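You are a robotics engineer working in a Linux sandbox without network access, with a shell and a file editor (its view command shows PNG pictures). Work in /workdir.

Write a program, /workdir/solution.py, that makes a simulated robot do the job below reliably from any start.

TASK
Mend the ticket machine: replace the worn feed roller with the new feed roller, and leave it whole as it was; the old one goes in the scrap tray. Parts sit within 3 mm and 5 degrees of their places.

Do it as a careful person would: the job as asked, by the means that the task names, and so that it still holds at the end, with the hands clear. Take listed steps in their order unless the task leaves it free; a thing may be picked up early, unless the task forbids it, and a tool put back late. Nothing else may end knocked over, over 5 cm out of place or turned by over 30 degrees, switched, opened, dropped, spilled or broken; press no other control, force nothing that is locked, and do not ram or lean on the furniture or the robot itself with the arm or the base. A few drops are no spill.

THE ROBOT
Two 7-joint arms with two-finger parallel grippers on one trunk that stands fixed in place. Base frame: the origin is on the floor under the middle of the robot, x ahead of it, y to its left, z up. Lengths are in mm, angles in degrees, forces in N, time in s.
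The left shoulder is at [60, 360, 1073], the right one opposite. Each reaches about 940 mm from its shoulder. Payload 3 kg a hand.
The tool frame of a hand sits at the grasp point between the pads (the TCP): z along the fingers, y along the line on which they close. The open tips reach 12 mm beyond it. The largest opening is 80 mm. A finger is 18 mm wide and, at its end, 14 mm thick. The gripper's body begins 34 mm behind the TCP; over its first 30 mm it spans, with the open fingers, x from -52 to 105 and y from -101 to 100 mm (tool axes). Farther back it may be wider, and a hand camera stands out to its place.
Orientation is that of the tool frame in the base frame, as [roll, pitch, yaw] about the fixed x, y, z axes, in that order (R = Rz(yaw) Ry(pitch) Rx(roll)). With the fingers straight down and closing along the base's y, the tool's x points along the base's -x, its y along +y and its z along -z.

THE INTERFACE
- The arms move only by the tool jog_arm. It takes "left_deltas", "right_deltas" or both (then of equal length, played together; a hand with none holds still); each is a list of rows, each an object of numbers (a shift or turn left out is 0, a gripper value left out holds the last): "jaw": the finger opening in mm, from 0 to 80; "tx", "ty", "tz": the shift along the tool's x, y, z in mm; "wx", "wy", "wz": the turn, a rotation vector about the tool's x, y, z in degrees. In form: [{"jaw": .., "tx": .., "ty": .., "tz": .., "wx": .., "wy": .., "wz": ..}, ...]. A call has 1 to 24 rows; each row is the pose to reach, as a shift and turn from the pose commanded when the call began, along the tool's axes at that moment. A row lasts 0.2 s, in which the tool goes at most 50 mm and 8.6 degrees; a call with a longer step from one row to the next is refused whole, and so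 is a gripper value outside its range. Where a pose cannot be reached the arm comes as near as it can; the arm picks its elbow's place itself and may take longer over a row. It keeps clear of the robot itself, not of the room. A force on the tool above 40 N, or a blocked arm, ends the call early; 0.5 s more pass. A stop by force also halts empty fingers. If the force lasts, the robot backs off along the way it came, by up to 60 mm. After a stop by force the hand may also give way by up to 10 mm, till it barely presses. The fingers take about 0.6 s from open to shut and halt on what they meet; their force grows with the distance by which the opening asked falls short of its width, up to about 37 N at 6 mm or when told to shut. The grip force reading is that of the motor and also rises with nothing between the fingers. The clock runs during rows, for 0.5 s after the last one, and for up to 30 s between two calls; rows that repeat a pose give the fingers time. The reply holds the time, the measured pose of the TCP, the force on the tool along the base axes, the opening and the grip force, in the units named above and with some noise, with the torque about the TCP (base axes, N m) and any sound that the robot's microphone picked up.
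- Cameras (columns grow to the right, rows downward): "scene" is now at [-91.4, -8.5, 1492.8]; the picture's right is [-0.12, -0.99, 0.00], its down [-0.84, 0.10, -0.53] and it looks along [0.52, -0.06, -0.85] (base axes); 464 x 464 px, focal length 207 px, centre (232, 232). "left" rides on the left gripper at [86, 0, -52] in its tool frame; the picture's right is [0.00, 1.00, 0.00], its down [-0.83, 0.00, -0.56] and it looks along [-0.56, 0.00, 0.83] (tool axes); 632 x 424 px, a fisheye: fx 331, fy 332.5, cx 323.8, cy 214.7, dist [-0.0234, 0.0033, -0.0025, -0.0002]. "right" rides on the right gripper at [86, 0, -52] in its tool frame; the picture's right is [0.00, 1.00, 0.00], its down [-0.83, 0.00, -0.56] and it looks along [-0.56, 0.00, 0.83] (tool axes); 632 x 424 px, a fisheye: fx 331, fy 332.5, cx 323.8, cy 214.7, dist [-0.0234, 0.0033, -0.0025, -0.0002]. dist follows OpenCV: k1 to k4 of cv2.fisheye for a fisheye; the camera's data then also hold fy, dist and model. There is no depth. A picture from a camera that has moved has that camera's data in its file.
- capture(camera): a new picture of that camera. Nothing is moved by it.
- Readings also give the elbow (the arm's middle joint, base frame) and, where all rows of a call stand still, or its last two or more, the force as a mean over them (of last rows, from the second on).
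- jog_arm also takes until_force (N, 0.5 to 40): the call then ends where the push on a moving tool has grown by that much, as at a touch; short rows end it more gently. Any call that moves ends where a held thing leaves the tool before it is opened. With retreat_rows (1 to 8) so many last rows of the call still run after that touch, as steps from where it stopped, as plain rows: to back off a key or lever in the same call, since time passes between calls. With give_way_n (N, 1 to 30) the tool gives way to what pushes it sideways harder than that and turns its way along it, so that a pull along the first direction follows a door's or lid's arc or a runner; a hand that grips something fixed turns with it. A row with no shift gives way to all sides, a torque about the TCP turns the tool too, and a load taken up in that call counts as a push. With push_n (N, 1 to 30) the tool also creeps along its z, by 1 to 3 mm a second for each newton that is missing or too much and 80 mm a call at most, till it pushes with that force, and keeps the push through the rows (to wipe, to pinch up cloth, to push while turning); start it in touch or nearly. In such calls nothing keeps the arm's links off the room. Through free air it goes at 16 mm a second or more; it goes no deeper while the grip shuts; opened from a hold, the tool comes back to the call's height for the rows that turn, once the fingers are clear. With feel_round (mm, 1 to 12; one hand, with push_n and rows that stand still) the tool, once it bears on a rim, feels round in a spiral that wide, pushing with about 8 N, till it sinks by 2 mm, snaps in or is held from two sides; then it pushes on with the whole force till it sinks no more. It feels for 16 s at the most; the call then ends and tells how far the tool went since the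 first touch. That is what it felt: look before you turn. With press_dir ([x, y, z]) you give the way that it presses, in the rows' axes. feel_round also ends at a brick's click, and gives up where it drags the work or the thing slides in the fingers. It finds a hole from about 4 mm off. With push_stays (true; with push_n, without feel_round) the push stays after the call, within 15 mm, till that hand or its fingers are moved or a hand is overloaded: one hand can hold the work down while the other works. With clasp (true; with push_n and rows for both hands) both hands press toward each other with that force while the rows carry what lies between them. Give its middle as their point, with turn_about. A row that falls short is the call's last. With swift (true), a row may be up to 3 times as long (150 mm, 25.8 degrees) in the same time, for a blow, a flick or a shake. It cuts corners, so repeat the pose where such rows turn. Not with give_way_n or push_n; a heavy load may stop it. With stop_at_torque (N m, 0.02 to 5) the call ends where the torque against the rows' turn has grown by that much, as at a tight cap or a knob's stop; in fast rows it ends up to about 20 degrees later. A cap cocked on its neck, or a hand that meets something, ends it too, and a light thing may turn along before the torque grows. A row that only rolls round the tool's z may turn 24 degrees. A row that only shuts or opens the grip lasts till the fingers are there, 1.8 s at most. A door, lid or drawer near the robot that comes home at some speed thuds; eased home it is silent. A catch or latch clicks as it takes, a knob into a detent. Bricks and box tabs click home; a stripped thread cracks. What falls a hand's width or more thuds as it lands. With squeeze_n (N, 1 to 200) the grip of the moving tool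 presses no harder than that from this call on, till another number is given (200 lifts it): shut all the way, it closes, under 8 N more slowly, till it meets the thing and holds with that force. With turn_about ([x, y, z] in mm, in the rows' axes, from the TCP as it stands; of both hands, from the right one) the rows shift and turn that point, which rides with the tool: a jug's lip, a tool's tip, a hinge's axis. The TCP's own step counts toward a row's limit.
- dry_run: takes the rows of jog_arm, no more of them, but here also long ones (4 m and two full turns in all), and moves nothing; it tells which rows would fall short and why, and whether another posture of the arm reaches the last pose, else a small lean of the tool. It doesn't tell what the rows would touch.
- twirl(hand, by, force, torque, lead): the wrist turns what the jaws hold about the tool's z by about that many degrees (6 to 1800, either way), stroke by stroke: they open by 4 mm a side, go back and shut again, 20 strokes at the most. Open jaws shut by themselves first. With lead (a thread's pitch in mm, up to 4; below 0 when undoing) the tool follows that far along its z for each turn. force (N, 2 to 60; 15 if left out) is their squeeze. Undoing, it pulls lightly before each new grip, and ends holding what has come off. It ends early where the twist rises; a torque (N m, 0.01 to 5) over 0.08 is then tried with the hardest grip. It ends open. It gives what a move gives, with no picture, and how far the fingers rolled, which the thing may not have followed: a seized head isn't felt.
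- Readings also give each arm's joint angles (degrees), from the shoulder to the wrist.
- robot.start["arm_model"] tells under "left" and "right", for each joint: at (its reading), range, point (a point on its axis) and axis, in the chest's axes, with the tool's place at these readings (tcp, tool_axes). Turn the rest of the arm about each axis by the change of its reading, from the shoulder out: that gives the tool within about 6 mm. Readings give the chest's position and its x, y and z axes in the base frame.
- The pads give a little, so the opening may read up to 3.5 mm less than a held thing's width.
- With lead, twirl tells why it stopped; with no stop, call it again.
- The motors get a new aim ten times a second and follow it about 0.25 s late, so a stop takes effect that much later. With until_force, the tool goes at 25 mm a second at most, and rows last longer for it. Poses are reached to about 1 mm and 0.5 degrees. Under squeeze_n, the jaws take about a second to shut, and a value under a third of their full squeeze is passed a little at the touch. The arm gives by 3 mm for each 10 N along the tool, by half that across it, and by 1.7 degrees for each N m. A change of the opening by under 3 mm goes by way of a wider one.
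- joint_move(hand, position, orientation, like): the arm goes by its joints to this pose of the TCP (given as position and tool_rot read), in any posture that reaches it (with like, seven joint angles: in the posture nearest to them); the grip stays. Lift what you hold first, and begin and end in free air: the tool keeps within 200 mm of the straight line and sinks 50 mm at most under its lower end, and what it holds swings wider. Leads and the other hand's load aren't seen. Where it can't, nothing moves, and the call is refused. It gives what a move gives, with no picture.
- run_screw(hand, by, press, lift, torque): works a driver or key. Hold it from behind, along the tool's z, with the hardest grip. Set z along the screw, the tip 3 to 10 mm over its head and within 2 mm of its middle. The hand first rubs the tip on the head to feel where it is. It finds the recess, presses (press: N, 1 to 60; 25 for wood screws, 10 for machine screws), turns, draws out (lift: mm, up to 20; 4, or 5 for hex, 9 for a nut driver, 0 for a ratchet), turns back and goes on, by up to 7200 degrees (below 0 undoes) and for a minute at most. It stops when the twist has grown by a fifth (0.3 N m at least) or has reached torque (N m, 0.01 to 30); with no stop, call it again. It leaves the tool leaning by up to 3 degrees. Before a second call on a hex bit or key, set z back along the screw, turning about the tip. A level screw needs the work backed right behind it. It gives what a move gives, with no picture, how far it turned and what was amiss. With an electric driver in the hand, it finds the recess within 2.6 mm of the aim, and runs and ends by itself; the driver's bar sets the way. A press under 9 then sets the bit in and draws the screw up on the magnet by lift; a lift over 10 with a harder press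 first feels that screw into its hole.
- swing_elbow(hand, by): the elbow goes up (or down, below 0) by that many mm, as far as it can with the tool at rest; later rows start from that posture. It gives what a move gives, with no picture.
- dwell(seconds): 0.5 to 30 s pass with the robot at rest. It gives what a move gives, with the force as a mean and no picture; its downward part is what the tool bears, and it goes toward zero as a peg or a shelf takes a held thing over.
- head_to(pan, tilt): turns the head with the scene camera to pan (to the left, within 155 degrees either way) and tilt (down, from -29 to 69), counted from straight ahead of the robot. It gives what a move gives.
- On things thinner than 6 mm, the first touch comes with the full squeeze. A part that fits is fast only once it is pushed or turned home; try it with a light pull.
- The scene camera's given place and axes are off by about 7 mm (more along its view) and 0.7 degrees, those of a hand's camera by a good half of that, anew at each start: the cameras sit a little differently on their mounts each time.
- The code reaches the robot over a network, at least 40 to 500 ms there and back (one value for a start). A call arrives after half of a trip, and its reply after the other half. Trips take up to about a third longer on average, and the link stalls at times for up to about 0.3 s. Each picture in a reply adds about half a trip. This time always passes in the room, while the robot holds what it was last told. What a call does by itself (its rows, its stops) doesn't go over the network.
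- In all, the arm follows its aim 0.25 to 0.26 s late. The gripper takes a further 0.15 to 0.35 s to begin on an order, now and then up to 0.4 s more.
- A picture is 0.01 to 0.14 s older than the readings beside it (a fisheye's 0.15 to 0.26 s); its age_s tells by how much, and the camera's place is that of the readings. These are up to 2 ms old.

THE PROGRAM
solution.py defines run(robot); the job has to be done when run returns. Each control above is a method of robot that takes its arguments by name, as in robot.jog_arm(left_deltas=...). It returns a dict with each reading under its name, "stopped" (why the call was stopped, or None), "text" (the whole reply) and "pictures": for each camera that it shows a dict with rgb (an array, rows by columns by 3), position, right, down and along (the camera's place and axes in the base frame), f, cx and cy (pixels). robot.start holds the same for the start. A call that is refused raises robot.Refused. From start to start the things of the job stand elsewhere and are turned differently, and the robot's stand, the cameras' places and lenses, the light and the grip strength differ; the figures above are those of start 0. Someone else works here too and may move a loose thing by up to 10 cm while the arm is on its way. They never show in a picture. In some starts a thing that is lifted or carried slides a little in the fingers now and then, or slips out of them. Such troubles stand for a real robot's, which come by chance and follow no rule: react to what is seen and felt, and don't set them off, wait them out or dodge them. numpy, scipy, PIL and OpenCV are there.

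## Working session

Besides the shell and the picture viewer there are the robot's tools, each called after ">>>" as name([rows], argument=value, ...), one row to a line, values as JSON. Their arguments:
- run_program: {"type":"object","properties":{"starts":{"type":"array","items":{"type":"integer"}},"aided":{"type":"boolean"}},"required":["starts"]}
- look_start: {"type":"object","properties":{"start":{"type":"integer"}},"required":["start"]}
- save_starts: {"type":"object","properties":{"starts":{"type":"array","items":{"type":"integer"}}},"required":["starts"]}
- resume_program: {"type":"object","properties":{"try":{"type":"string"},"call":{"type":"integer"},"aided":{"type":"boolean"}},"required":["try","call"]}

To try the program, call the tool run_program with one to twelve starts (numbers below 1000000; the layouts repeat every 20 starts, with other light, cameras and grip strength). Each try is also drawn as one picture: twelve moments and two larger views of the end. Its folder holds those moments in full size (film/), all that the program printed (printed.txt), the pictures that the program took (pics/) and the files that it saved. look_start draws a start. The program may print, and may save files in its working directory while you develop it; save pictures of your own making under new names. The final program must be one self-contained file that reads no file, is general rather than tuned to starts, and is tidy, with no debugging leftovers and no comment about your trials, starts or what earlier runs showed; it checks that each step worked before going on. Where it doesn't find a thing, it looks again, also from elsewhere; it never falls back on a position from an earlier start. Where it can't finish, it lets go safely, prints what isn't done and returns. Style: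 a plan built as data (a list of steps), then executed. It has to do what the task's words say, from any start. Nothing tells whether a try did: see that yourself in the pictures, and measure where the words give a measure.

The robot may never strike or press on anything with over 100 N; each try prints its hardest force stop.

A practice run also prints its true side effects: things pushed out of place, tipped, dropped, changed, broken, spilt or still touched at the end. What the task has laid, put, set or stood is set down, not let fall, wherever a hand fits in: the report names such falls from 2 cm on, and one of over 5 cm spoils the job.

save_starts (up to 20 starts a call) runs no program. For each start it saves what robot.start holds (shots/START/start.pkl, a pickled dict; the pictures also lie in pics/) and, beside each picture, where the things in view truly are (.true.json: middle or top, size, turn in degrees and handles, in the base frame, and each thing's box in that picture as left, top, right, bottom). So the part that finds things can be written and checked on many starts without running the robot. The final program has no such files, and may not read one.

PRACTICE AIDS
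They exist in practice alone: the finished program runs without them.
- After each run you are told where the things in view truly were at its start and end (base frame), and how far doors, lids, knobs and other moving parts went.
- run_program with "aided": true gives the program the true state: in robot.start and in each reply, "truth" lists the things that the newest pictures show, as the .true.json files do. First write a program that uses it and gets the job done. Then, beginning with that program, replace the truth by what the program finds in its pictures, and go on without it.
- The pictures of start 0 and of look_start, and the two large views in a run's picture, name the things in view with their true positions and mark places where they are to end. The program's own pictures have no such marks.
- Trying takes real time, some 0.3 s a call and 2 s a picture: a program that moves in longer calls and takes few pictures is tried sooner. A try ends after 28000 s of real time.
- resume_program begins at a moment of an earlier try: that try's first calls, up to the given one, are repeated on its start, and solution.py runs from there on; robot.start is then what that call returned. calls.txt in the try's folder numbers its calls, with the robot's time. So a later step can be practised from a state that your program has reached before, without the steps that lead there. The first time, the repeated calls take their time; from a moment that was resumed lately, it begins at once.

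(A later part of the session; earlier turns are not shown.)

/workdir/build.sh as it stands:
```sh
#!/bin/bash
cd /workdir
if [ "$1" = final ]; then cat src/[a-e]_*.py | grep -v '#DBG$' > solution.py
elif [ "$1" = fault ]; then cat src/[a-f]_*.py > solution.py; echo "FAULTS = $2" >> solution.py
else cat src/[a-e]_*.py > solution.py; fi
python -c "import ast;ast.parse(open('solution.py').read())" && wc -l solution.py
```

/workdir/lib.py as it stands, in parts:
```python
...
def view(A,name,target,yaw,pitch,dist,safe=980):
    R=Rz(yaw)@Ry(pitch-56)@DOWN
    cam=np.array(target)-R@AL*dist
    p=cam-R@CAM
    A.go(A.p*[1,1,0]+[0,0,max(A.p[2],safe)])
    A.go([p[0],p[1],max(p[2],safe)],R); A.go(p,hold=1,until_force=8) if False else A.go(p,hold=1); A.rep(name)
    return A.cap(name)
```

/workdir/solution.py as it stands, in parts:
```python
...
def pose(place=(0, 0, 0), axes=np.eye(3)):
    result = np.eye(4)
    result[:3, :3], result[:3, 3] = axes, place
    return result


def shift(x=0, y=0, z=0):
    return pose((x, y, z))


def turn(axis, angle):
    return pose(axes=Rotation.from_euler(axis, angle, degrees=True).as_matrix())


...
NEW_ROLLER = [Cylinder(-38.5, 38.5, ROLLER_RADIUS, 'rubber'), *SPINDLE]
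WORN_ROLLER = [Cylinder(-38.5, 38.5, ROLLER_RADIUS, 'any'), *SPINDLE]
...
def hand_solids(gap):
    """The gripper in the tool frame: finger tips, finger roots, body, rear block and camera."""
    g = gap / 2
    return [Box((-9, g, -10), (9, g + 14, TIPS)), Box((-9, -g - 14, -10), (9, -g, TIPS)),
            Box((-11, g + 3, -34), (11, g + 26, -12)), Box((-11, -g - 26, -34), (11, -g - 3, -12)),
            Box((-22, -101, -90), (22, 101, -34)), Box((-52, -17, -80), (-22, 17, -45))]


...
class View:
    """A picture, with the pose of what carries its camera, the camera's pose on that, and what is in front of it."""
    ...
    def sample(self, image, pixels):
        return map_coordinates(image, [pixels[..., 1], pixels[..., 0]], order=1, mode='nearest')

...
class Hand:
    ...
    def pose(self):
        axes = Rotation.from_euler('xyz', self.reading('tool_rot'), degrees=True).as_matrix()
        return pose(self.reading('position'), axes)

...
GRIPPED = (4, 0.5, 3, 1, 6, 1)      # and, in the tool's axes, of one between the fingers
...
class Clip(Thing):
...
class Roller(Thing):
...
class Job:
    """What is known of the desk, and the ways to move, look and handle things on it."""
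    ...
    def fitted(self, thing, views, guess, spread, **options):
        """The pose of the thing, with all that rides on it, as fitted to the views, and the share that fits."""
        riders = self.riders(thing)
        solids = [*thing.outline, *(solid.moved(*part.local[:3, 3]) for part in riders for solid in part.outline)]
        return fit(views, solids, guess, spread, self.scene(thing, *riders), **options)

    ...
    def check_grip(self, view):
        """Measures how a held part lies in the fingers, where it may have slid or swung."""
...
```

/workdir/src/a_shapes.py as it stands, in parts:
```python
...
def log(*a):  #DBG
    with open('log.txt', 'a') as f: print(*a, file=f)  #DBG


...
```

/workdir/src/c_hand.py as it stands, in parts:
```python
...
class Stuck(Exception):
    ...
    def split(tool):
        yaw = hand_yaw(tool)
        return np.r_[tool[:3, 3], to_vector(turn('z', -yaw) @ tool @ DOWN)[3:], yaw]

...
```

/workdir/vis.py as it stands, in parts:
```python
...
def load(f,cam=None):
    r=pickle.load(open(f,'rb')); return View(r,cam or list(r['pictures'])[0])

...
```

>>> run_program(starts=[100,101,102,103,104,105,106,107,108,109])

```text
start 100: the program ran to its end; ended at 244 s after 115 calls; force stops 0; side effects: none; picture: runs/026_start100/film.png
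truly, at the start (base frame, mm): ticket machine middle [386.0, -154.0, 824.0], turned -97.0 degrees; new feed roller middle [412.0, -46.0, 799.0], turned -90.0 degrees; bearing clip middle [358.0, -100.0, 846.0], turned -97.0 degrees; bearing clip middle [346.0, -199.0, 846.0], turned -97.0 degrees; worn feed roller middle [352.0, -144.0, 831.0], turned -7.0 degrees; kiosk scrap top [389.0, 51.0, 784.0], turned -62.0 degrees; rubber stamp middle [660.0, -410.0, 909.0], turned -80.0 degrees; ink pad middle [680.0, -550.0, 878.0], turned -90.0 degrees; scrap tray middle [389.0, 51.0, 791.0], turned -62.0 degrees; parcel scale tare button middle [576.0, -200.0, 844.0], slid to -0.0 (shut 0.0, open 2.0); marker pen middle [600.0, -720.0, 879.0], turned -20.0 degrees; parcel scale middle [695.0, -140.0, 970.0], turned -90.0 degrees
truly, at the end (base frame, mm): ticket machine middle [385.0, -153.0, 824.0], turned -98.0 degrees; new feed roller middle [351.0, -143.0, 831.0], turned -8.0 degrees; bearing clip middle [358.0, -99.0, 846.0], turned -98.0 degrees; bearing clip middle [344.0, -197.0, 846.0], turned -98.0 degrees; worn feed roller middle [390.0, 51.0, 792.0], turned -61.0 degrees; kiosk scrap top [389.0, 51.0, 784.0], turned -62.0 degrees; scrap tray middle [389.0, 51.0, 791.0], turned -62.0 degrees; rubber stamp middle [660.0, -410.0, 909.0], turned -80.0 degrees; ink pad middle [680.0, -550.0, 878.0], turned -90.0 degrees; marker pen middle [600.0, -720.0, 879.0], turned -20.0 degrees; parcel scale tare button middle [576.0, -200.0, 844.0], slid to -0.0 (shut 0.0, open 2.0); parcel scale middle [695.0, -140.0, 970.0], turned -90.0 degrees
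truly, parts that move: parcel scale tare button slides from 0 (shut) to 2 (open) mm: -0 at the start, -0 to -0 on the way, -0 at the end
Done: the new roller is clipped in, and the worn one is in the scrap tray.

start 101: the program ran to its end; ended at 236 s after 114 calls; force stops 0; side effects: none; picture: runs/026_start101/film.png
truly, at the start (base frame, mm): ticket machine middle [545.0, -51.0, 824.0], turned -95.0 degrees; new feed roller middle [562.0, 54.0, 799.0], turned -90.0 degrees; bearing clip middle [514.0, 1.0, 846.0], turned -95.0 degrees; bearing clip middle [505.0, -97.0, 846.0], turned -95.0 degrees; worn feed roller middle [510.0, -43.0, 831.0], turned -167.0 degrees; kiosk scrap top [606.0, 166.0, 784.0], turned -90.0 degrees; scrap tray middle [606.0, 166.0, 791.0], turned -90.0 degrees; rubber stamp middle [810.0, -310.0, 909.0], turned -80.0 degrees; parcel scale tare button middle [726.0, -100.0, 844.0], slid to -0.0 (shut 0.0, open 2.0); ink pad middle [830.0, -450.0, 878.0], turned -90.0 degrees; parcel scale middle [845.0, -40.0, 970.0], turned -90.0 degrees
truly, at the end (base frame, mm): ticket machine middle [544.0, -51.0, 824.0], turned -95.0 degrees; new feed roller middle [509.0, -42.0, 831.0], turned -5.0 degrees; bearing clip middle [513.0, 2.0, 846.0], turned -96.0 degrees; bearing clip middle [504.0, -97.0, 846.0], turned -95.0 degrees; worn feed roller middle [606.0, 166.0, 793.0], turned -89.0 degrees; kiosk scrap top [606.0, 166.0, 784.0], turned -90.0 degrees; scrap tray middle [606.0, 166.0, 791.0], turned -90.0 degrees; parcel scale middle [845.0, -40.0, 970.0], turned -90.0 degrees; parcel scale tare button middle [726.0, -100.0, 844.0], slid to -0.0 (shut 0.0, open 2.0)
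truly, parts that move: parcel scale tare button slides from 0 (shut) to 2 (open) mm: -0 at the start, -0 to -0 on the way, -0 at the end
Done: the new roller is clipped in, and the worn one is in the scrap tray.

start 102: the program ran to its end; ended at 272 s after 114 calls; force stops 0; side effects: none; picture: runs/026_start102/film.png
truly, at the start (base frame, mm): ticket machine middle [462.0, -110.0, 824.0], turned -87.0 degrees; new feed roller middle [462.0, 4.0, 799.0], turned -90.0 degrees; bearing clip middle [424.0, -62.0, 846.0], turned -87.0 degrees; bearing clip middle [430.0, -161.0, 846.0], turned -87.0 degrees; worn feed roller middle [426.0, -107.0, 831.0], turned 3.0 degrees; kiosk scrap top [482.0, 106.0, 784.0], turned -97.0 degrees; rubber stamp middle [710.0, -360.0, 909.0], turned -80.0 degrees; ink pad middle [730.0, -500.0, 878.0], turned -90.0 degrees; parcel scale tare button middle [626.0, -150.0, 844.0], slid to -0.0 (shut 0.0, open 2.0); parcel scale middle [745.0, -90.0, 970.0], turned -90.0 degrees; scrap tray middle [482.0, 106.0, 791.0], turned -97.0 degrees; marker pen middle [650.0, -670.0, 879.0], turned -20.0 degrees
truly, at the end (base frame, mm): ticket machine middle [461.0, -110.0, 824.0], turned -87.0 degrees; new feed roller middle [427.0, -107.0, 831.0], turned -177.0 degrees; bearing clip middle [424.0, -62.0, 846.0], turned -87.0 degrees; bearing clip middle [429.0, -161.0, 846.0], turned -87.0 degrees; worn feed roller middle [482.0, 106.0, 792.0], turned 83.0 degrees; kiosk scrap top [482.0, 106.0, 784.0], turned -97.0 degrees; scrap tray middle [482.0, 106.0, 791.0], turned -97.0 degrees; parcel scale tare button middle [626.0, -150.0, 844.0], slid to -0.0 (shut 0.0, open 2.0); marker pen middle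 [650.0, -670.0, 879.0], turned -20.0 degrees; parcel scale middle [745.0, -90.0, 970.0], turned -90.0 degrees; ink pad middle [730.0, -500.0, 878.0], turned -90.0 degrees; rubber stamp middle [710.0, -360.0, 909.0], turned -80.0 degrees
truly, parts that move: parcel scale tare button slides from 0 (shut) to 2 (open) mm: -0 at the start, -0 to -0 on the way, -0 at the end
Done: the new roller is clipped in, and the worn one is in the scrap tray.

start 103: the program ran to its end; ended at 292 s after 151 calls; force stops 0; side effects: none; picture: runs/026_start103/film.png
truly, at the start (base frame, mm): ticket machine middle [377.0, -65.0, 824.0], turned -86.0 degrees; new feed roller middle [362.0, 54.0, 799.0], turned -90.0 degrees; bearing clip middle [339.0, -18.0, 846.0], turned -86.0 degrees; bearing clip middle [346.0, -117.0, 846.0], turned -86.0 degrees; worn feed roller middle [341.0, -63.0, 831.0], turned 4.0 degrees; kiosk scrap top [346.0, 162.0, 784.0], turned -101.0 degrees; rubber stamp middle [610.0, -310.0, 909.0], turned -80.0 degrees; ink pad middle [630.0, -450.0, 878.0], turned -90.0 degrees; stapler arm middle [870.0, -372.0, 911.0], turned to -0.0 degrees (shut 0.0, open 9.0); parcel scale tare button middle [526.0, -100.0, 844.0], slid to -0.0 (shut 0.0, open 2.0); stapler middle [870.0, -370.0, 886.0], turned -75.0 degrees; parcel scale middle [645.0, -40.0, 970.0], turned -90.0 degrees; marker pen middle [550.0, -620.0, 879.0], turned -20.0 degrees; top supply unit drawer middle [712.0, -510.0, 744.0], slid to 0.0 (shut 0.0, open 445.0); scrap tray middle [346.0, 162.0, 791.0], turned -101.0 degrees; label roll middle [870.0, -570.0, 898.0], turned -90.0 degrees
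truly, at the end (base frame, mm): ticket machine middle [375.0, -64.0, 824.0], turned -85.0 degrees; new feed roller middle [340.0, -62.0, 831.0], turned -175.0 degrees; bearing clip middle [336.0, -17.0, 846.0], turned -86.0 degrees; bearing clip middle [344.0, -116.0, 846.0], turned -86.0 degrees; worn feed roller middle [347.0, 159.0, 793.0], turned 77.0 degrees; kiosk scrap top [345.0, 159.0, 784.0], turned -103.0 degrees; scrap tray middle [345.0, 159.0, 791.0], turned -103.0 degrees; marker pen middle [550.0, -620.0, 879.0], turned -20.0 degrees; ink pad middle [630.0, -450.0, 878.0], turned -90.0 degrees; rubber stamp middle [610.0, -310.0, 909.0], turned -80.0 degrees; parcel scale tare button middle [526.0, -100.0, 844.0], slid to -0.0 (shut 0.0, open 2.0); parcel scale middle [645.0, -40.0, 970.0], turned -90.0 degrees; calculator middle [670.0, -720.0, 880.0], turned -98.0 degrees
truly, parts that move: stapler arm turns from 0 (shut) to 9 (open) degrees: -0 at the start, -0 to -0 on the way, -0 at the end; parcel scale tare button slides from 0 (shut) to 2 (open) mm: -0 at the start, -0 to -0 on the way, -0 at the end; top supply unit drawer slides from 0 (shut) to 445 (open) mm: 0 at the start, 0 to 0 on the way, 0 at the end
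the hand did not get where it should: trying again
the gear side clip did not go home: trying again
the gear side clip did not go home: trying again
the hand did not get where it should: trying again
the gear side clip did not go home: trying again
the hand did not get where it should: trying again
the hand did not get where it should: trying again
Done: the new roller is clipped in, and the worn one is in the scrap tray.

start 104: the program ran to its end; ended at 243 s after 115 calls; force stops 0; side effects: none; picture: runs/026_start104/film.png
truly, at the start (base frame, mm): ticket machine middle [464.0, -152.0, 824.0], turned -92.0 degrees; new feed roller middle [462.0, -46.0, 799.0], turned -90.0 degrees; bearing clip middle [431.0, -101.0, 846.0], turned -92.0 degrees; bearing clip middle [427.0, -200.0, 846.0], turned -92.0 degrees; worn feed roller middle [428.0, -145.0, 831.0], turned -2.0 degrees; kiosk scrap top [467.0, 45.0, 784.0], turned -71.0 degrees; scrap tray middle [467.0, 45.0, 791.0], turned -71.0 degrees; parcel scale tare button middle [626.0, -200.0, 844.0], slid to -0.0 (shut 0.0, open 2.0); rubber stamp middle [710.0, -410.0, 909.0], turned -80.0 degrees; ink pad middle [730.0, -550.0, 878.0], turned -90.0 degrees
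truly, at the end (base frame, mm): ticket machine middle [463.0, -152.0, 824.0], turned -92.0 degrees; new feed roller middle [429.0, -146.0, 831.0], turned 178.0 degrees; bearing clip middle [430.0, -101.0, 846.0], turned -92.0 degrees; bearing clip middle [426.0, -200.0, 846.0], turned -92.0 degrees; worn feed roller middle [468.0, 44.0, 792.0], turned -71.0 degrees; kiosk scrap top [467.0, 45.0, 784.0], turned -71.0 degrees; scrap tray middle [467.0, 45.0, 791.0], turned -71.0 degrees; parcel scale tare button middle [626.0, -200.0, 844.0], slid to -0.0 (shut 0.0, open 2.0); parcel scale middle [745.0, -140.0, 970.0], turned -90.0 degrees; rubber stamp middle [710.0, -410.0, 909.0], turned -80.0 degrees; ink pad middle [730.0, -550.0, 878.0], turned -90.0 degrees; marker pen middle [650.0, -720.0, 879.0], turned -20.0 degrees
truly, parts that move: parcel scale tare button slides from 0 (shut) to 2 (open) mm: -0 at the start, -0 to -0 on the way, -0 at the end
Done: the new roller is clipped in, and the worn one is in the scrap tray.

start 105: the program ran to its end; ended at 278 s after 128 calls; force stops 0; side effects: none; picture: runs/026_start105/film.png
truly, at the start (base frame, mm): ticket machine middle [542.0, -120.0, 824.0], turned -99.0 degrees; new feed roller middle [562.0, 4.0, 799.0], turned -90.0 degrees; bearing clip middle [515.0, -66.0, 846.0], turned -99.0 degrees; bearing clip middle [500.0, -164.0, 846.0], turned -99.0 degrees; worn feed roller middle [508.0, -110.0, 831.0], turned -9.0 degrees; kiosk scrap top [586.0, 95.0, 784.0], turned 86.0 degrees; rubber stamp middle [810.0, -360.0, 909.0], turned -80.0 degrees; parcel scale tare button middle [726.0, -150.0, 844.0], slid to -0.0 (shut 0.0, open 2.0); scrap tray middle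 [586.0, 95.0, 791.0], turned 86.0 degrees; ink pad middle [830.0, -500.0, 878.0], turned -90.0 degrees; parcel scale middle [845.0, -90.0, 970.0], turned -90.0 degrees
truly, at the end (base frame, mm): ticket machine middle [542.0, -120.0, 824.0], turned -98.0 degrees; new feed roller middle [508.0, -111.0, 831.0], turned -8.0 degrees; bearing clip middle [515.0, -66.0, 846.0], turned -98.0 degrees; bearing clip middle [500.0, -164.0, 846.0], turned -99.0 degrees; worn feed roller middle [585.0, 94.0, 793.0], turned 87.0 degrees; kiosk scrap top [586.0, 95.0, 784.0], turned 86.0 degrees; scrap tray middle [586.0, 95.0, 791.0], turned 86.0 degrees; parcel scale tare button middle [726.0, -150.0, 844.0], slid to -0.0 (shut 0.0, open 2.0); parcel scale middle [845.0, -90.0, 970.0], turned -90.0 degrees
truly, parts that move: parcel scale tare button slides from 0 (shut) to 2 (open) mm: -0 at the start, -0 to -0 on the way, -0 at the end
Done: the new roller is clipped in, and the worn one is in the scrap tray.

start 106: the program ran to its end; ended at 289 s after 122 calls; force stops 0; side effects: none; picture: runs/026_start106/film.png
truly, at the start (base frame, mm): ticket machine middle [475.0, -166.0, 824.0], turned -92.0 degrees; new feed roller middle [462.0, -46.0, 799.0], turned -90.0 degrees; bearing clip middle [442.0, -115.0, 846.0], turned -92.0 degrees; bearing clip middle [438.0, -214.0, 846.0], turned -92.0 degrees; worn feed roller middle [440.0, -159.0, 831.0], turned -2.0 degrees; kiosk scrap top [475.0, 47.0, 784.0], turned -78.0 degrees; rubber stamp middle [710.0, -410.0, 909.0], turned -80.0 degrees; parcel scale tare button middle [626.0, -200.0, 844.0], slid to -0.0 (shut 0.0, open 2.0); scrap tray middle [475.0, 47.0, 791.0],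 turned -78.0 degrees; parcel scale middle [745.0, -140.0, 970.0], turned -90.0 degrees; ink pad middle [730.0, -550.0, 878.0], turned -90.0 degrees
truly, at the end (base frame, mm): ticket machine middle [472.0, -165.0, 824.0], turned -93.0 degrees; new feed roller middle [438.0, -158.0, 831.0], turned 177.0 degrees; bearing clip middle [440.0, -114.0, 846.0], turned -93.0 degrees; bearing clip middle [435.0, -213.0, 846.0], turned -93.0 degrees; worn feed roller middle [475.0, 47.0, 792.0], turned -78.0 degrees; kiosk scrap top [476.0, 47.0, 784.0], turned -78.0 degrees; scrap tray middle [476.0, 47.0, 791.0], turned -78.0 degrees; parcel scale tare button middle [626.0, -200.0, 844.0], slid to -0.0 (shut 0.0, open 2.0); parcel scale middle [745.0, -140.0, 970.0], turned -90.0 degrees; rubber stamp middle [710.0, -410.0, 909.0], turned -80.0 degrees; ink pad middle [730.0, -550.0, 878.0], turned -90.0 degrees; marker pen middle [650.0, -720.0, 879.0], turned -20.0 degrees
truly, parts that move: parcel scale tare button slides from 0 (shut) to 2 (open) mm: -0 at the start, -0 to -0 on the way, -0 at the end
the far side clip did not go home: trying again
Done: the new roller is clipped in, and the worn one is in the scrap tray.

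start 107: the program ran to its end; ended at 242 s after 115 calls; force stops 0; side effects: none; picture: runs/026_start107/film.png
truly, at the start (base frame, mm): ticket machine middle [470.0, -179.0, 824.0], turned -93.0 degrees; new feed roller middle [462.0, -46.0, 799.0], turned -90.0 degrees; bearing clip middle [437.0, -128.0, 846.0], turned -93.0 degrees; bearing clip middle [432.0, -226.0, 846.0], turned -93.0 degrees; worn feed roller middle [434.0, -172.0, 831.0], turned -3.0 degrees; kiosk scrap top [528.0, 59.0, 784.0], turned -79.0 degrees; rubber stamp middle [710.0, -410.0, 909.0], turned -80.0 degrees; parcel scale tare button middle [626.0, -200.0, 844.0], slid to -0.0 (shut 0.0, open 2.0); ink pad middle [730.0, -550.0, 878.0], turned -90.0 degrees; scrap tray middle [528.0, 59.0, 791.0], turned -79.0 degrees; parcel scale middle [745.0, -140.0, 970.0], turned -90.0 degrees; marker pen middle [650.0, -720.0, 879.0], turned -20.0 degrees
truly, at the end (base frame, mm): ticket machine middle [469.0, -178.0, 824.0], turned -93.0 degrees; new feed roller middle [435.0, -171.0, 831.0], turned 177.0 degrees; bearing clip middle [437.0, -127.0, 846.0], turned -93.0 degrees; bearing clip middle [431.0, -226.0, 846.0], turned -94.0 degrees; worn feed roller middle [529.0, 59.0, 793.0], turned -80.0 degrees; kiosk scrap top [528.0, 59.0, 784.0], turned -79.0 degrees; scrap tray middle [528.0, 59.0, 791.0], turned -79.0 degrees; parcel scale middle [745.0, -140.0, 970.0], turned -90.0 degrees; parcel scale tare button middle [626.0, -200.0, 844.0], slid to -0.0 (shut 0.0, open 2.0); rubber stamp middle [710.0, -410.0, 909.0], turned -80.0 degrees; ink pad middle [730.0, -550.0, 878.0], turned -90.0 degrees; marker pen middle [650.0, -720.0, 879.0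], turned -20.0 degrees
truly, parts that move: parcel scale tare button slides from 0 (shut) to 2 (open) mm: -0 at the start, -0 to -0 on the way, -0 at the end
Done: the new roller is clipped in, and the worn one is in the scrap tray.

start 108: the program ran to its end; ended at 295 s after 129 calls; force stops 0; side effects: none; picture: runs/026_start108/film.png
truly, at the start (base frame, mm): ticket machine middle [542.0, -64.0, 824.0], turned -86.0 degrees; new feed roller middle [562.0, 54.0, 799.0], turned -90.0 degrees; bearing clip middle [504.0, -17.0, 846.0], turned -86.0 degrees; bearing clip middle [510.0, -116.0, 846.0], turned -86.0 degrees; worn feed roller middle [506.0, -61.0, 831.0], turned 4.0 degrees; kiosk scrap top [596.0, 182.0, 784.0], turned -70.0 degrees; scrap tray middle [596.0, 182.0, 791.0], turned -70.0 degrees; parcel scale tare button middle [726.0, -100.0, 844.0], slid to -0.0 (shut 0.0, open 2.0); rubber stamp middle [810.0, -310.0, 909.0], turned -80.0 degrees; parcel scale middle [845.0, -40.0, 970.0], turned -90.0 degrees
truly, at the end (base frame, mm): ticket machine middle [542.0, -64.0, 824.0], turned -87.0 degrees; new feed roller middle [506.0, -61.0, 831.0], turned 3.0 degrees; bearing clip middle [504.0, -17.0, 846.0], turned -87.0 degrees; bearing clip middle [510.0, -115.0, 846.0], turned -87.0 degrees; worn feed roller middle [603.0, 185.0, 793.0], turned -70.0 degrees; kiosk scrap top [596.0, 182.0, 784.0], turned -70.0 degrees; scrap tray middle [596.0, 182.0, 791.0], turned -70.0 degrees; parcel scale middle [845.0, -40.0, 970.0], turned -90.0 degrees; parcel scale tare button middle [726.0, -100.0, 844.0], slid to -0.0 (shut 0.0, open 2.0)
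truly, parts that move: parcel scale tare button slides from 0 (shut) to 2 (open) mm: -0 at the start, -0 to -0 on the way, -0 at the end
Done: the new roller is clipped in, and the worn one is in the scrap tray.

start 109: the program ran to its end; ended at 294 s after 114 calls; force stops 0; side effects: none; picture: runs/026_start109/film.png
truly, at the start (base frame, mm): ticket machine middle [492.0, 35.0, 824.0], turned -95.0 degrees; new feed roller middle [462.0, 154.0, 799.0], turned -90.0 degrees; bearing clip middle [462.0, 87.0, 846.0], turned -95.0 degrees; bearing clip middle [453.0, -11.0, 846.0], turned -95.0 degrees; worn feed roller middle [457.0, 43.0, 831.0], turned -5.0 degrees; kiosk scrap top [462.0, 245.0, 784.0], turned -80.0 degrees; rubber stamp middle [710.0, -210.0, 909.0], turned -80.0 degrees; parcel scale tare button middle [626.0, 0.0, 844.0], slid to -0.0 (shut 0.0, open 2.0); scrap tray middle [462.0, 245.0, 791.0], turned -80.0 degrees; parcel scale middle [745.0, 60.0, 970.0], turned -90.0 degrees; ink pad middle [730.0, -350.0, 878.0], turned -90.0 degrees; stapler arm middle [970.0, -272.0, 911.0], turned to -0.0 degrees (shut 0.0, open 9.0); marker pen middle [650.0, -520.0, 879.0], turned -20.0 degrees
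truly, at the end (base frame, mm): ticket machine middle [492.0, 36.0, 824.0], turned -95.0 degrees; new feed roller middle [458.0, 44.0, 831.0], turned 175.0 degrees; bearing clip middle [461.0, 88.0, 846.0], turned -95.0 degrees; bearing clip middle [452.0, -11.0, 846.0], turned -95.0 degrees; worn feed roller middle [464.0, 245.0, 792.0], turned 99.0 degrees; kiosk scrap top [463.0, 245.0, 784.0], turned -80.0 degrees; scrap tray middle [463.0, 245.0, 791.0], turned -80.0 degrees; marker pen middle [650.0, -520.0, 879.0], turned -20.0 degrees; parcel scale tare button middle [626.0, 0.0, 844.0], slid to -0.0 (shut 0.0, open 2.0); parcel scale middle [745.0, 60.0, 970.0], turned -90.0 degrees; ink pad middle [730.0, -350.0, 878.0], turned -90.0 degrees
truly, parts that move: parcel scale tare button slides from 0 (shut) to 2 (open) mm: -0 at the start, -0 to -0 on the way, -0 at the end; stapler arm turns from 0 (shut) to 9 (open) degrees: -0 at the start, -0 to -0 on the way, -0 at the end
Done: the new roller is clipped in, and the worn one is in the scrap tray.
```

```bash
cd /workdir && ls runs/026_start103/pics | grep png | tr '\n' ' '; echo; cat runs/026_start103/calls.txt | awk '{printf "%s:%s:%s ", $1,$2,substr($4,1,3)}'; echo; cat runs/026_start103/pics/$(ls runs/026_start103/pics | grep json | tail -1) | head -c 700
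```

```text
000_left.png 000_right.png 000_scene.png 004_left.png 006_left.png 009_left.png 011_left.png 014_left.png 017_left.png 023_left.png 026_left.png 032_left.png 035_left.png 041_left.png 045_left.png 051_left.png 054_left.png 060_left.png 063_left.png 069_left.png 072_left.png 078_left.png 080_left.png 088_left.png 090_left.png 096_left.png 100_left.png 104_left.png 108_left.png 110_left.png 116_left.png 119_left.png 123_left.png 128_left.png 131_left.png 136_left.png 139_left.png 143_left.png 148_left.png 151_left.png 156_left.png 160_left.png 164_left.png 168_left.png 170_left.png 172_left.png 175_left.png 177_left.png 180_left.png 182_left.png 
1:2.5:jog 2:5.8:jog 3:5.9:cap 4:8.2:jog 5:8.3:cap 6:11.6:jog 7:11.7:cap 8:14.4:jog 9:14.5:cap 10:18.6:jog 11:18.6:cap 12:30.6:jog 13:30.7:cap 14:33.0:jog 15:34.9:jog 16:36.9:jog 17:39.3:jog 18:39.4:cap 19:44.8:jog 20:44.8:cap 21:46.8:jog 22:49.5:jog 23:51.3:jog 24:52.9:jog 25:53.0:cap 26:58.6:jog 27:58.7:cap 28:60.9:jog 29:62.9:jog 30:64.7:jog 31:66.7:jog 32:66.7:cap 33:72.7:jog 34:74.2:jog 35:74.3:cap 36:76.5:jog 37:79.1:jog 38:80.8:jog 39:82.4:jog 40:82.5:cap 41:89.4:jog 42:89.5:cap 43:91.8:jog 44:93.5:jog 45:95.3:jog 46:97.7:jog 47:97.8:cap 48:103.0:jog 49:103.1:cap 50:106.5:jog 51:108.9:jog 52:110.9:jog 53:112.5:jog 54:112.6:cap 55:119.5:jog 56:119.5:cap 57:121.4:jog 58:123.2:jog 59:125.0:jog 60:127.0:jog 61:127.1:cap 62:133.1:jog 63:133.2:cap 64:135.8:jog 65:138.9:jog 66:140.7:jog 67:142.9:jog 68:144.5:jog 69:144.6:cap 70:150.0:jog 71:150.1:cap 72:151.8:jog 73:153.8:jog 74:155.6:jog 75:157.5:jog 76:157.6:cap 77:163.1:jog 78:164.7:jog 79:164.8:cap 80:167.3:jog 81:168.8:jog 82:170.9:jog 83:171.0:cap 84:173.1:jog 85:174.7:jog 86:174.8:cap 87:180.8:jog 88:180.9:cap 89:182.6:jog 90:184.6:jog 91:186.3:jog 92:188.3:jog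 93:188.4:cap 94:193.2:jog 95:193.3:cap 96:195.7:jog 97:197.3:jog 98:198.8:jog 99:198.9:cap 100:201.0:jog 101:202.2:jog 102:206.9:jog 103:207.0:cap 104:209.2:jog 105:210.7:jog 106:210.7:cap 107:213.1:jog 108:214.2:jog 109:218.9:jog 110:219.0:cap 111:220.9:jog 112:222.3:jog 113:222.4:cap 114:224.7:jog 115:226.3:jog 116:227.8:jog 117:227.8:cap 118:230.4:jog 119:231.5:jog 120:236.8:jog 121:236.9:cap 122:239.2:jog 123:240.7:jog 124:240.8:cap 125:243.0:jog 126:244.8:jog 127:246.3:jog 128:246.4:cap 129:248.8:jog 130:250.4:jog 131:251.9:jog 132:252.0:cap 133:253.9:jog 134:255.4:jog 135:257.3:jog 136:257.4:cap 137:259.6:jog 138:261.2:jog 139:261.3:cap 140:266.6:jog 141:266.7:cap 142:269.6:jog 143:269.7:cap 144:274.1:jog 145:274.2:cap 146:286.9:jog 147:287.0:cap 148:289.2:jog 149:289.3:cap 150:291.7:jog 151:291.8:cap 
{"position": [344.5, 236.0, 1102.1], "right": [0.0008, 1.0, -0.0015], "down": [1.0, -0.0008, 0.0073], "along": [0.0073, -0.0015, -1.0], "f": 331.0, "cx": 323.8, "cy": 214.7, "fy": 332.5, "dist": [-0.0234, 0.0033, -0.0025, -0.0002], "model": "fisheye", "age_s": 0.168}
```

```bash
cd /workdir && python - <<'EOF'
import cv2,json,numpy as np
ids=[110,116,119,123,128,131,136,139,143,148,151,156,160,164,168]
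ims=[]
for i in ids:
    im=cv2.imread(f'runs/026_start103/pics/{i:03d}_left.png'); j=json.load(open(f'runs/026_start103/pics/{i:03d}_left.json'))
    R=np.array([j['right'],j['down'],j['along']]).T; M=np.array([[0,1,0],[-.83,0,-.56],[-.56,0,.83]]).T; T=R@M.T; p=np.array(j['position'])-T@[86,0,-52]
    print(i,p.round(1),T[:,2].round(2))
    im=cv2.resize(im[60:330,170:490],None,fx=1,fy=1); cv2.putText(im,str(i),(5,20),0,.7,(0,255,255),2); ims.append(im)
cv2.imwrite('a.png',np.vstack([np.hstack(ims[k:k+5]) for k in range(0,15,5)]))
EOF
```

```text
110 [463.9 237.9 835.8] [ 0.01 -0.01 -1.  ]
116 [466.7 238.3 818.8] [ 0.01 -0.01 -1.  ]
119 [339.  -20.7 883.4] [ 0.   -0.01 -1.  ]
123 [338.3 -18.9 881.2] [-0. -0. -1.]
128 [337.7 -18.6 866. ] [ 0.   -0.01 -1.  ]
131 [337.5 -19.3 881.7] [ 0.   -0.01 -1.  ]
136 [336.9 -18.1 866.2] [ 0.01 -0.01 -1.  ]
139 [337.7 -18.7 881.4] [ 0.   -0.01 -1.  ]
143 [335.3 -18.3 881.6] [ 0. -0. -1.]
148 [336.4 -18.1 865.4] [ 0.01 -0.01 -1.  ]
151 [336.1 -17.9 882.3] [-0. -0. -1.]
156 [335.9 -17.  881.5] [ 0.   -0.01 -1.  ]
160 [336.4 -17.  883.1] [ 0.   -0.01 -1.  ]
164 [336.2 -16.6 865.7] [ 0.01 -0.05 -1.  ]
168 [335.6 -13.7 904.3] [ 0.01 -0.06 -1.  ]
```

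View /workdir/a.png

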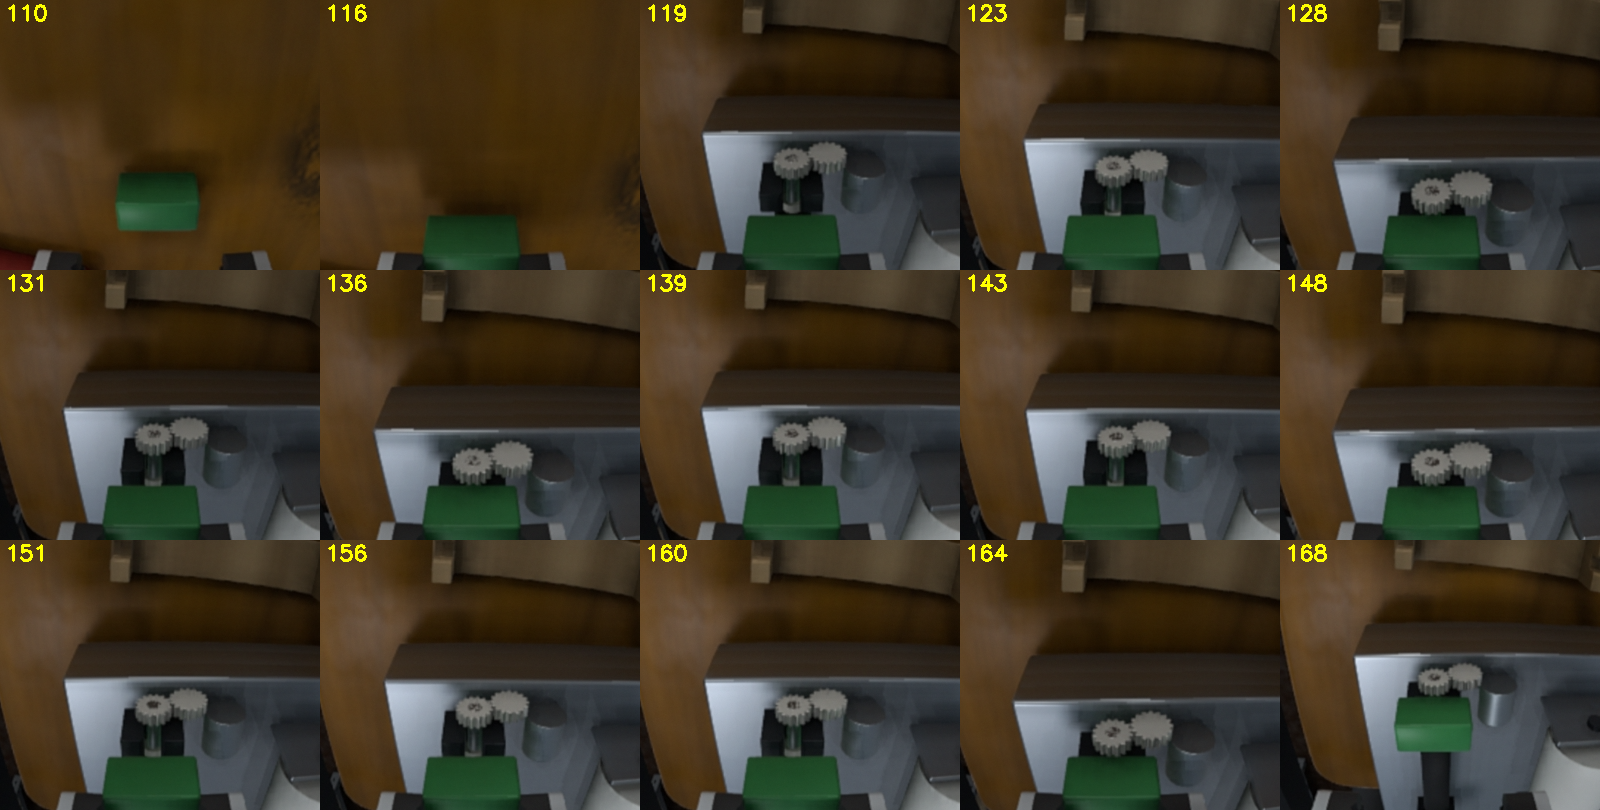

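```bash
cd /workdir && cat > t21.py <<'EOF'
import cv2,json,numpy as np,sys,glob
run=sys.argv[1]; ids=[int(a) for a in sys.argv[2:]]
for f in sorted(glob.glob(f'runs/{run}/pics/*_left.json')):
    i=int(f.split('/')[-1][:3]); j=json.load(open(f))
    R=np.array([j['right'],j['down'],j['along']]).T; M=np.array([[0,1,0],[-.83,0,-.56],[-.56,0,.83]]).T; T=R@M.T; p=np.array(j['position'])-T@[86,0,-52]
    if not ids or ids[0]<=i<=ids[1]: print(i,p.round(1),T[:,2].round(2),round(np.degrees(np.arctan2(-T[0,1],T[1,1]))))
EOF
python t21.py 026_start103 0 119; echo; python t21.py 026_start100 88 130; echo;  python t21.py 026_start106 88 140
```

```text
0 [ 611.   236.7 1055.1] [ 0. -0. -1.] 0
4 [ 399.6   50.6 1019.6] [-0.56 -0.   -0.83] 0
6 [ 400.8  199.5 1018.4] [-0.56 -0.   -0.83] 0
9 [383.3 -60.3 934. ] [-0.55 -0.05 -0.83] 5
11 [297.  -68.4 931.3] [ 0.24  0.02 -0.97] 5
14 [345.3 -46.4 940.1] [-0.01  0.03 -1.  ] -85
17 [340.3 -20.4 892.1] [ 0.01 -0.   -1.  ] -86
23 [337.2 -17.7 876.1] [-0. -0. -1.] -86
26 [464.7 236.7 821.7] [ 0. -0. -1.] -90
32 [465.5 238.8 837.1] [-0.   -0.01 -1.  ] -90
35 [ 345.8 -117.6  894. ] [ 0.   -0.01 -1.  ] -86
41 [ 344.7 -118.   878.2] [ 0. -0. -1.] -85
45 [406.8 295.  824.3] [-0.   -0.01 -1.  ] -90
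51 [405.5 294.8 838.4] [ 0. -0. -1.] -90
54 [340.1 -67.8 876.6] [ 0.05 -0.   -1.  ] -85
60 [342.5 -69.6 862.6] [ 0.05 -0.   -1.  ] -86
63 [349.1 160.5 833.9] [ 0.01 -0.   -1.  ] -11
69 [352.8 160.9 839.5] [ 0.01 -0.01 -1.  ] -11
72 [365.5  60.4 846. ] [ 0.01 -0.15 -0.99] 0
78 [368.3  52.9 828.4] [ 0.01 -0.15 -0.99] 0
80 [340.8 -67.3 867. ] [ 0.06 -0.02 -1.  ] -85
88 [340.9 -69.7 873.4] [ 0.05 -0.   -1.  ] -85
90 [403.6 294.1 834.3] [ 0.   -0.01 -1.  ] -90
96 [405.3 295.8 817.4] [ 0. -0. -1.] -91
100 [ 345.3 -116.4  881.1] [ 0.  0. -1.] -86
104 [ 345.4 -116.9  850.8] [ 0.    0.01 -1.  ] -86
108 [ 345.6 -117.5  890.2] [ 0.    0.01 -1.  ] -86
110 [463.9 237.9 835.8] [ 0.01 -0.01 -1.  ] -89
116 [466.7 238.3 818.8] [ 0.01 -0.01 -1.  ] -89
119 [339.  -20.7 883.4] [ 0.   -0.01 -1.  ] -86

88 [ 351.2 -124.   872.5] [ 0.04 -0.   -1.  ] -97
91 [429.2 188.4 834.8] [-0. -0. -1.] -90
96 [427.  185.7 819.5] [ 0. -0. -1.] -90
100 [ 343.2 -200.2  881.7] [-0.  0. -1.] -98
104 [ 343.8 -199.2  852.2] [ 0.   -0.01 -1.  ] -97
108 [ 343.8 -198.3  889.5] [ 0.   -0.01 -1.  ] -97
110 [351.3 143.2 833.3] [-0.   -0.01 -1.  ] -90
116 [351.  146.1 819. ] [-0.   -0.01 -1.  ] -89
118 [355.2 -99.9 881.8] [ 0.  0. -1.] -97
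123 [357.2 -98.3 852. ] [-0.   -0.01 -1.  ] -98
127 [357.2 -97.9 891.6] [-0.   -0.01 -1.  ] -98
129 [ 391.8 -158.   935.6] [-0.55  0.07 -0.83] -8

89 [ 432.4 -159.3  872.8] [ 0.05 -0.01 -1.  ] -93
92 [496.9 160.3 833.2] [ 0.01 -0.   -1.  ] -90
97 [497.5 161.3 820.2] [ 0.01 -0.   -1.  ] -89
101 [ 433.1 -213.2  879.6] [-0.   -0.28 -0.96] -93
106 [ 433.2 -211.6  859.3] [-0.   -0.26 -0.97] -93
109 [ 435.9 -210.   880.6] [ 0.   -0.05 -1.  ] -93
114 [ 434.6 -210.2  853. ] [ 0.   -0.04 -1.  ] -93
117 [ 434.4 -209.5  892.9] [ 0.   -0.04 -1.  ] -93
119 [407.7 140.5 834.8] [ 0.01 -0.01 -1.  ] -90
125 [413.  139.5 819.9] [ 0.01 -0.01 -1.  ] -89
127 [ 442.  -114.   881.9] [ 0.01  0.   -1.  ] -93
132 [ 439.5 -114.1  852.2] [ 0.01 -0.   -1.  ] -93
136 [ 439.  -114.2  891.9] [ 0.01 -0.01 -1.  ] -93
138 [ 477.  -161.8  940.4] [-0.56  0.03 -0.83] -3
140 [ 383.5 -158.7  936.3] [ 0.25 -0.01 -0.97] -3
```

```bash
cd /workdir && ls runs/026_start103/film; python - <<'EOF'
import cv2,glob,numpy as np
a=[cv2.imread(f'runs/026_start103/pics/{i}_left.png') for i in (116,104,148,164)]
cv2.imwrite('a.png',np.vstack([np.hstack(a[:2]),np.hstack(a[2:])]))
fs=sorted(glob.glob('runs/026_start103/film/*'))[-5:-1]
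cv2.imwrite('b.png',np.hstack([cv2.resize(cv2.imread(f)[40:280,130:330],None,fx=2,fy=2) for f in fs])); print(fs, cv2.imread(fs[0]).shape)
EOF
```

```text
00_0s.png
01_19s.png
02_45s.png
03_65s.png
04_89s.png
05_109s.png
06_127s.png
07_154s.png
08_183s.png
09_219s.png
10_260s.png
11_292s.png
['runs/026_start103/film/07_154s.png', 'runs/026_start103/film/08_183s.png', 'runs/026_start103/film/09_219s.png', 'runs/026_start103/film/10_260s.png'] (400, 640, 3)
```

View /workdir/a.png

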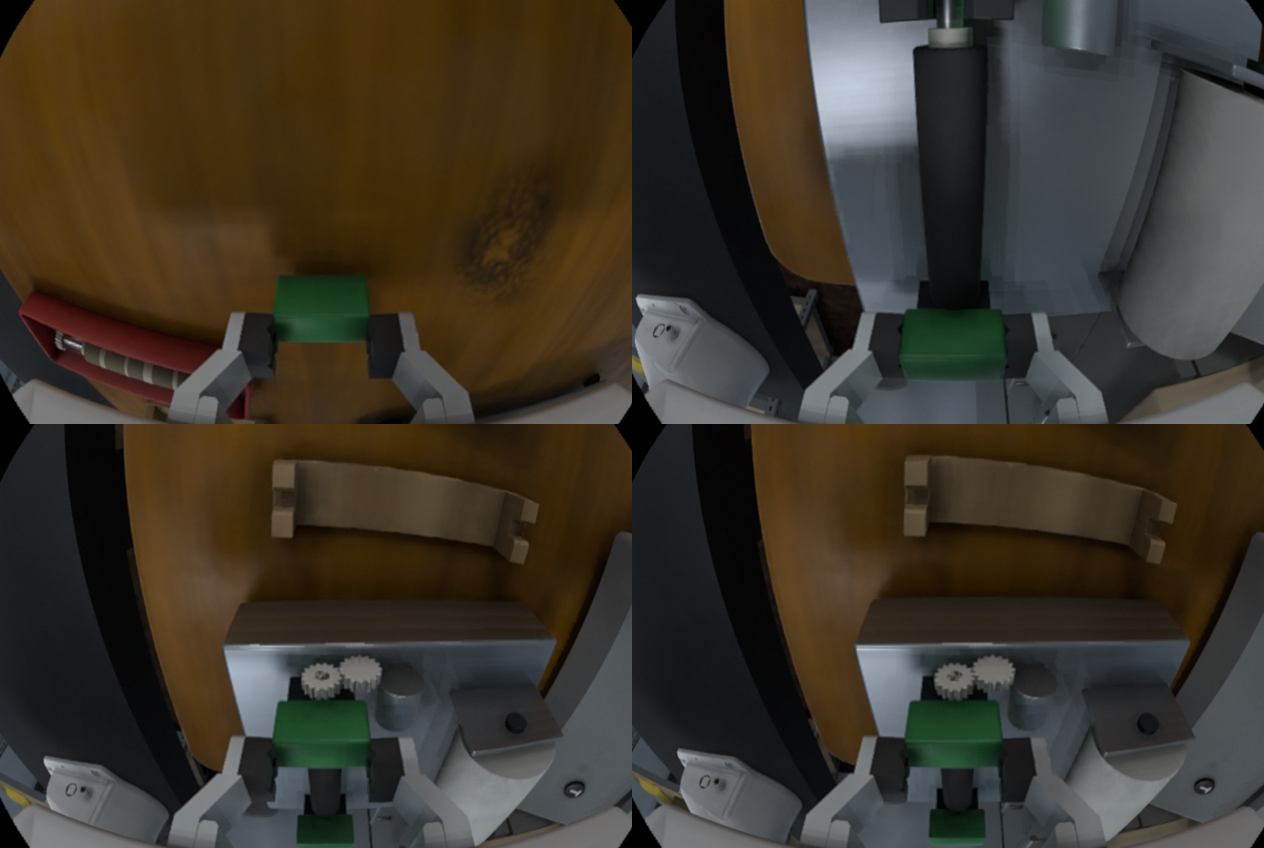

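View /workdir/b.png

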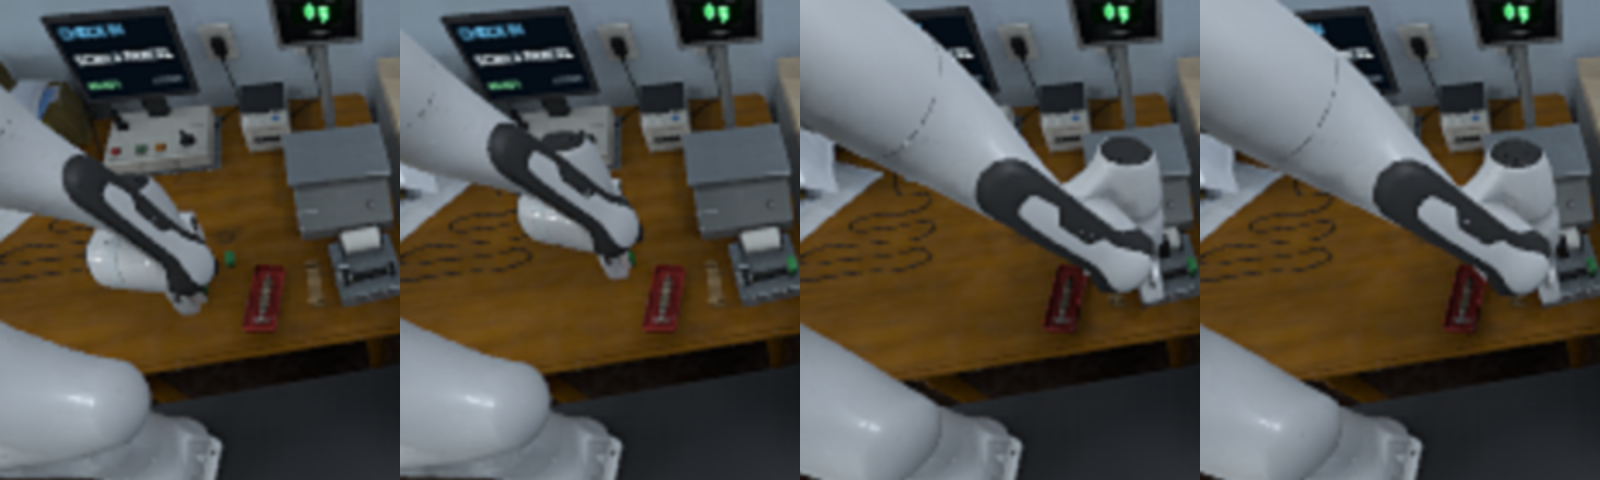

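```bash
cd /workdir && ./build.sh && cat dev.py | head -40; cat > t22.py <<'EOF'
import sys,glob,time,pickle,json,random
from multiprocessing import Pool
import solution as S
from solution import *
S.log=lambda *a:None
Job.tell=lambda s,t:''
class FakeHand: pass
def mk(view,part,local):
    j=Job.__new__(Job); j.hand=FakeHand(); j.hand.pose=view.carrier; j.things=[part]; part.holder,part.local=j.hand,local; return j
def load(f):
    d=pickle.load(open(f,'rb')); P=pose(d['left_position'],Rotation.from_euler('xyz',d['left_tool_rot'],degrees=True).as_matrix())
    return View(d['pictures']['left'],P,d['mount'],[(hand_solids(d['left_finger_gap']),P)]),d
def cases():
    out=[]
    for r in sorted(glob.glob('runs/01[48]_*')+glob.glob('runs/02[345]_*')):
        v=None
        for l in open(r+'/log.txt'):
            if l.startswith('   view'): v=int(l.split()[1])
            if ' held ' in l and l.startswith('  measure') and 'lean' in l:
                name=l.split(' held ')[1].split(' [')[0]; mid=np.array(l.split(name+' [')[1].split(']')[0].split(),float); yaw=float(l.split(' yaw ')[1].split()[0]); ln=float(l.split(' lean ')[1].split()[0])
                if ln<3 or (abs(ln-90)<3 and 'roller' in name): out.append((f'{r}/v{v:02d}.pkl',name,mid,yaw,float(l.split()[1])))
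    return out
def part_of(name): return Clip('far side') if 'clip' in name else Roller(name,NEW_ROLLER if 'new' in name else WORN_ROLLER,None)
def one(a):
    (f,name,mid,yaw,sh),pert=a; view,d=load(f); part=part_of(name)
    W=pose(mid)@turn('z',yaw)@shift(0,-5*('roller' in name)); true=inv(view.carrier)@W
    j=mk(view,part,true); part.local=inv(view.carrier)@j.fitted(part,[view],W,GRIPPED,axes=view.carrier[:3,:3])[0]; true=part.local
    part.local=inv(shift(pert[0],0,pert[1])@turn('y',pert[2]))@true; t=time.time(); j.check_grip(view)
    e=part.local[:3,3]-true[:3,3]; k=1 if 'roller' in name else 2
    return name.split()[-1] if 'clip' in name else name,pert,norm(e),np.degrees(np.arccos(min(abs(part.local[:3,k]@true[:3,k]),1))),time.time()-t,f
if __name__=='__main__':
    C=cases(); rng=random.Random(1); jobs=[]
    for kind in ('clip','new roller','worn roller'):
        c=[x for x in C if kind in x[1]]; print(kind,len(c))
        for pert in ((0,0,0),(0,8,0),(0,12,0),(0,16,0),(5,10,10),(-5,12,-12),(10,3,0),(-13,3,0),(0,6,25),(0,8,-35)):
            jobs+=[(x,pert) for x in rng.sample(c,12)]
    with Pool(8) as p: R=p.map(one,jobs,4)
    import collections; T=collections.defaultdict(list)
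    for r in R: T[r[:2]].append(r[2:5])
    for kind in ('clip','new roller','worn roller'):
        print(kind,' '.join(f'{k[1]}:{int(sum((a[0]<1.5)&(a[1]<4) for a in v))}' for k,v in T.items() if k[0]==kind),'t',round(np.mean([r[4] for r in R if r[0]==kind]),2))
    print([ (r[0],round(r[2],1),round(r[3]),r[5]) for r in R if r[1]==(0,0,0) and r[2]>1.5])
EOF
nproc; time OMP_NUM_THREADS=1 python t22.py
```

```text
1342 solution.py
import json,glob,sys,time
exec(open('/workdir/src/a_shapes.py').read()+open('/workdir/src/b_vision.py').read())
def rpose(r): return pose(r['left_position'],Rotation.from_euler('xyz',r['left_tool_rot'],degrees=True).as_matrix())
def ld(f,mount=None):
    r=pickle.load(open(f,'rb')); p=r['pictures']['left']; T=rpose(r)
    if mount is None: mount=r.get('mount',inv(T)@camera_pose(p))
    v=View(p,T,mount,[(hand_solids(r['left_finger_gap']),T)]); v.r=r; return v
def truth(r,name): return [t for t in r['truth'] if name in t['name']]
def draw(v,scene,sc=2,box=None):
    im=(255*(v.rgb[:,:,::-1]/255.)**0.6).astype(np.uint8); im=cv2.resize(im,None,fx=sc,fy=sc,interpolation=cv2.INTER_CUBIC)
    for k,(solids,T) in enumerate(scene):
        m=match_outline(v,solids,T,scene[:k]+scene[k+1:],2)
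        for u,w,t in zip(v.project(apply(T,m[:,:3])),m[:,3:5],m[:,7]):
            cv2.circle(im,tuple(np.round(((u+.5)*sc-.5)*16).astype(int)),18,(0,255,255) if t>0 and norm(u-w)<1.3 else (0,0,255),-1,cv2.LINE_AA,4)
    if box: im=im[box[1]*sc:box[3]*sc,box[0]*sc:box[2]*sc]
    return im
def grid(ims,cols,out='a.png'):
    while len(ims)%cols: ims.append(ims[0]*0)
    cv2.imwrite(out,np.vstack([np.hstack(ims[i:i+cols]) for i in range(0,len(ims),cols)]))
def ph(T): return np.r_[T[:3,3],heading(T)].round(1)
CAMERA = pose((86.4, 0, -52.3), [[0, -0.827, -0.5622], [1, 0, 0], [0, -0.5622, 0.827]])
2
clip 216
new roller 60
worn roller 49
clip (0, 0, 0):12 (0, 8, 0):8 (0, 12, 0):4 (0, 16, 0):0 (5, 10, 10):2 (-5, 12, -12):1 (10, 3, 0):12 (-13, 3, 0):9 (0, 6, 25):1 (0, 8, -35):3 t 0.97
new roller (0, 0, 0):12 (0, 8, 0):11 (0, 12, 0):11 (0, 16, 0):8 (5, 10, 10):10 (-5, 12, -12):10 (10, 3, 0):3 (-13, 3, 0):7 (0, 6, 25):12 (0, 8, -35):10 t 4.45
worn roller (0, 0, 0):12 (0, 8, 0):12 (0, 12, 0):10 (0, 16, 0):11 (5, 10, 10):12 (-5, 12, -12):10 (10, 3, 0):0 (-13, 3, 0):5 (0, 6, 25):12 (0, 8, -35):2 t 3.5
[]
real	2m44.855s
user	5m4.046s
sys	0m3.560s
```

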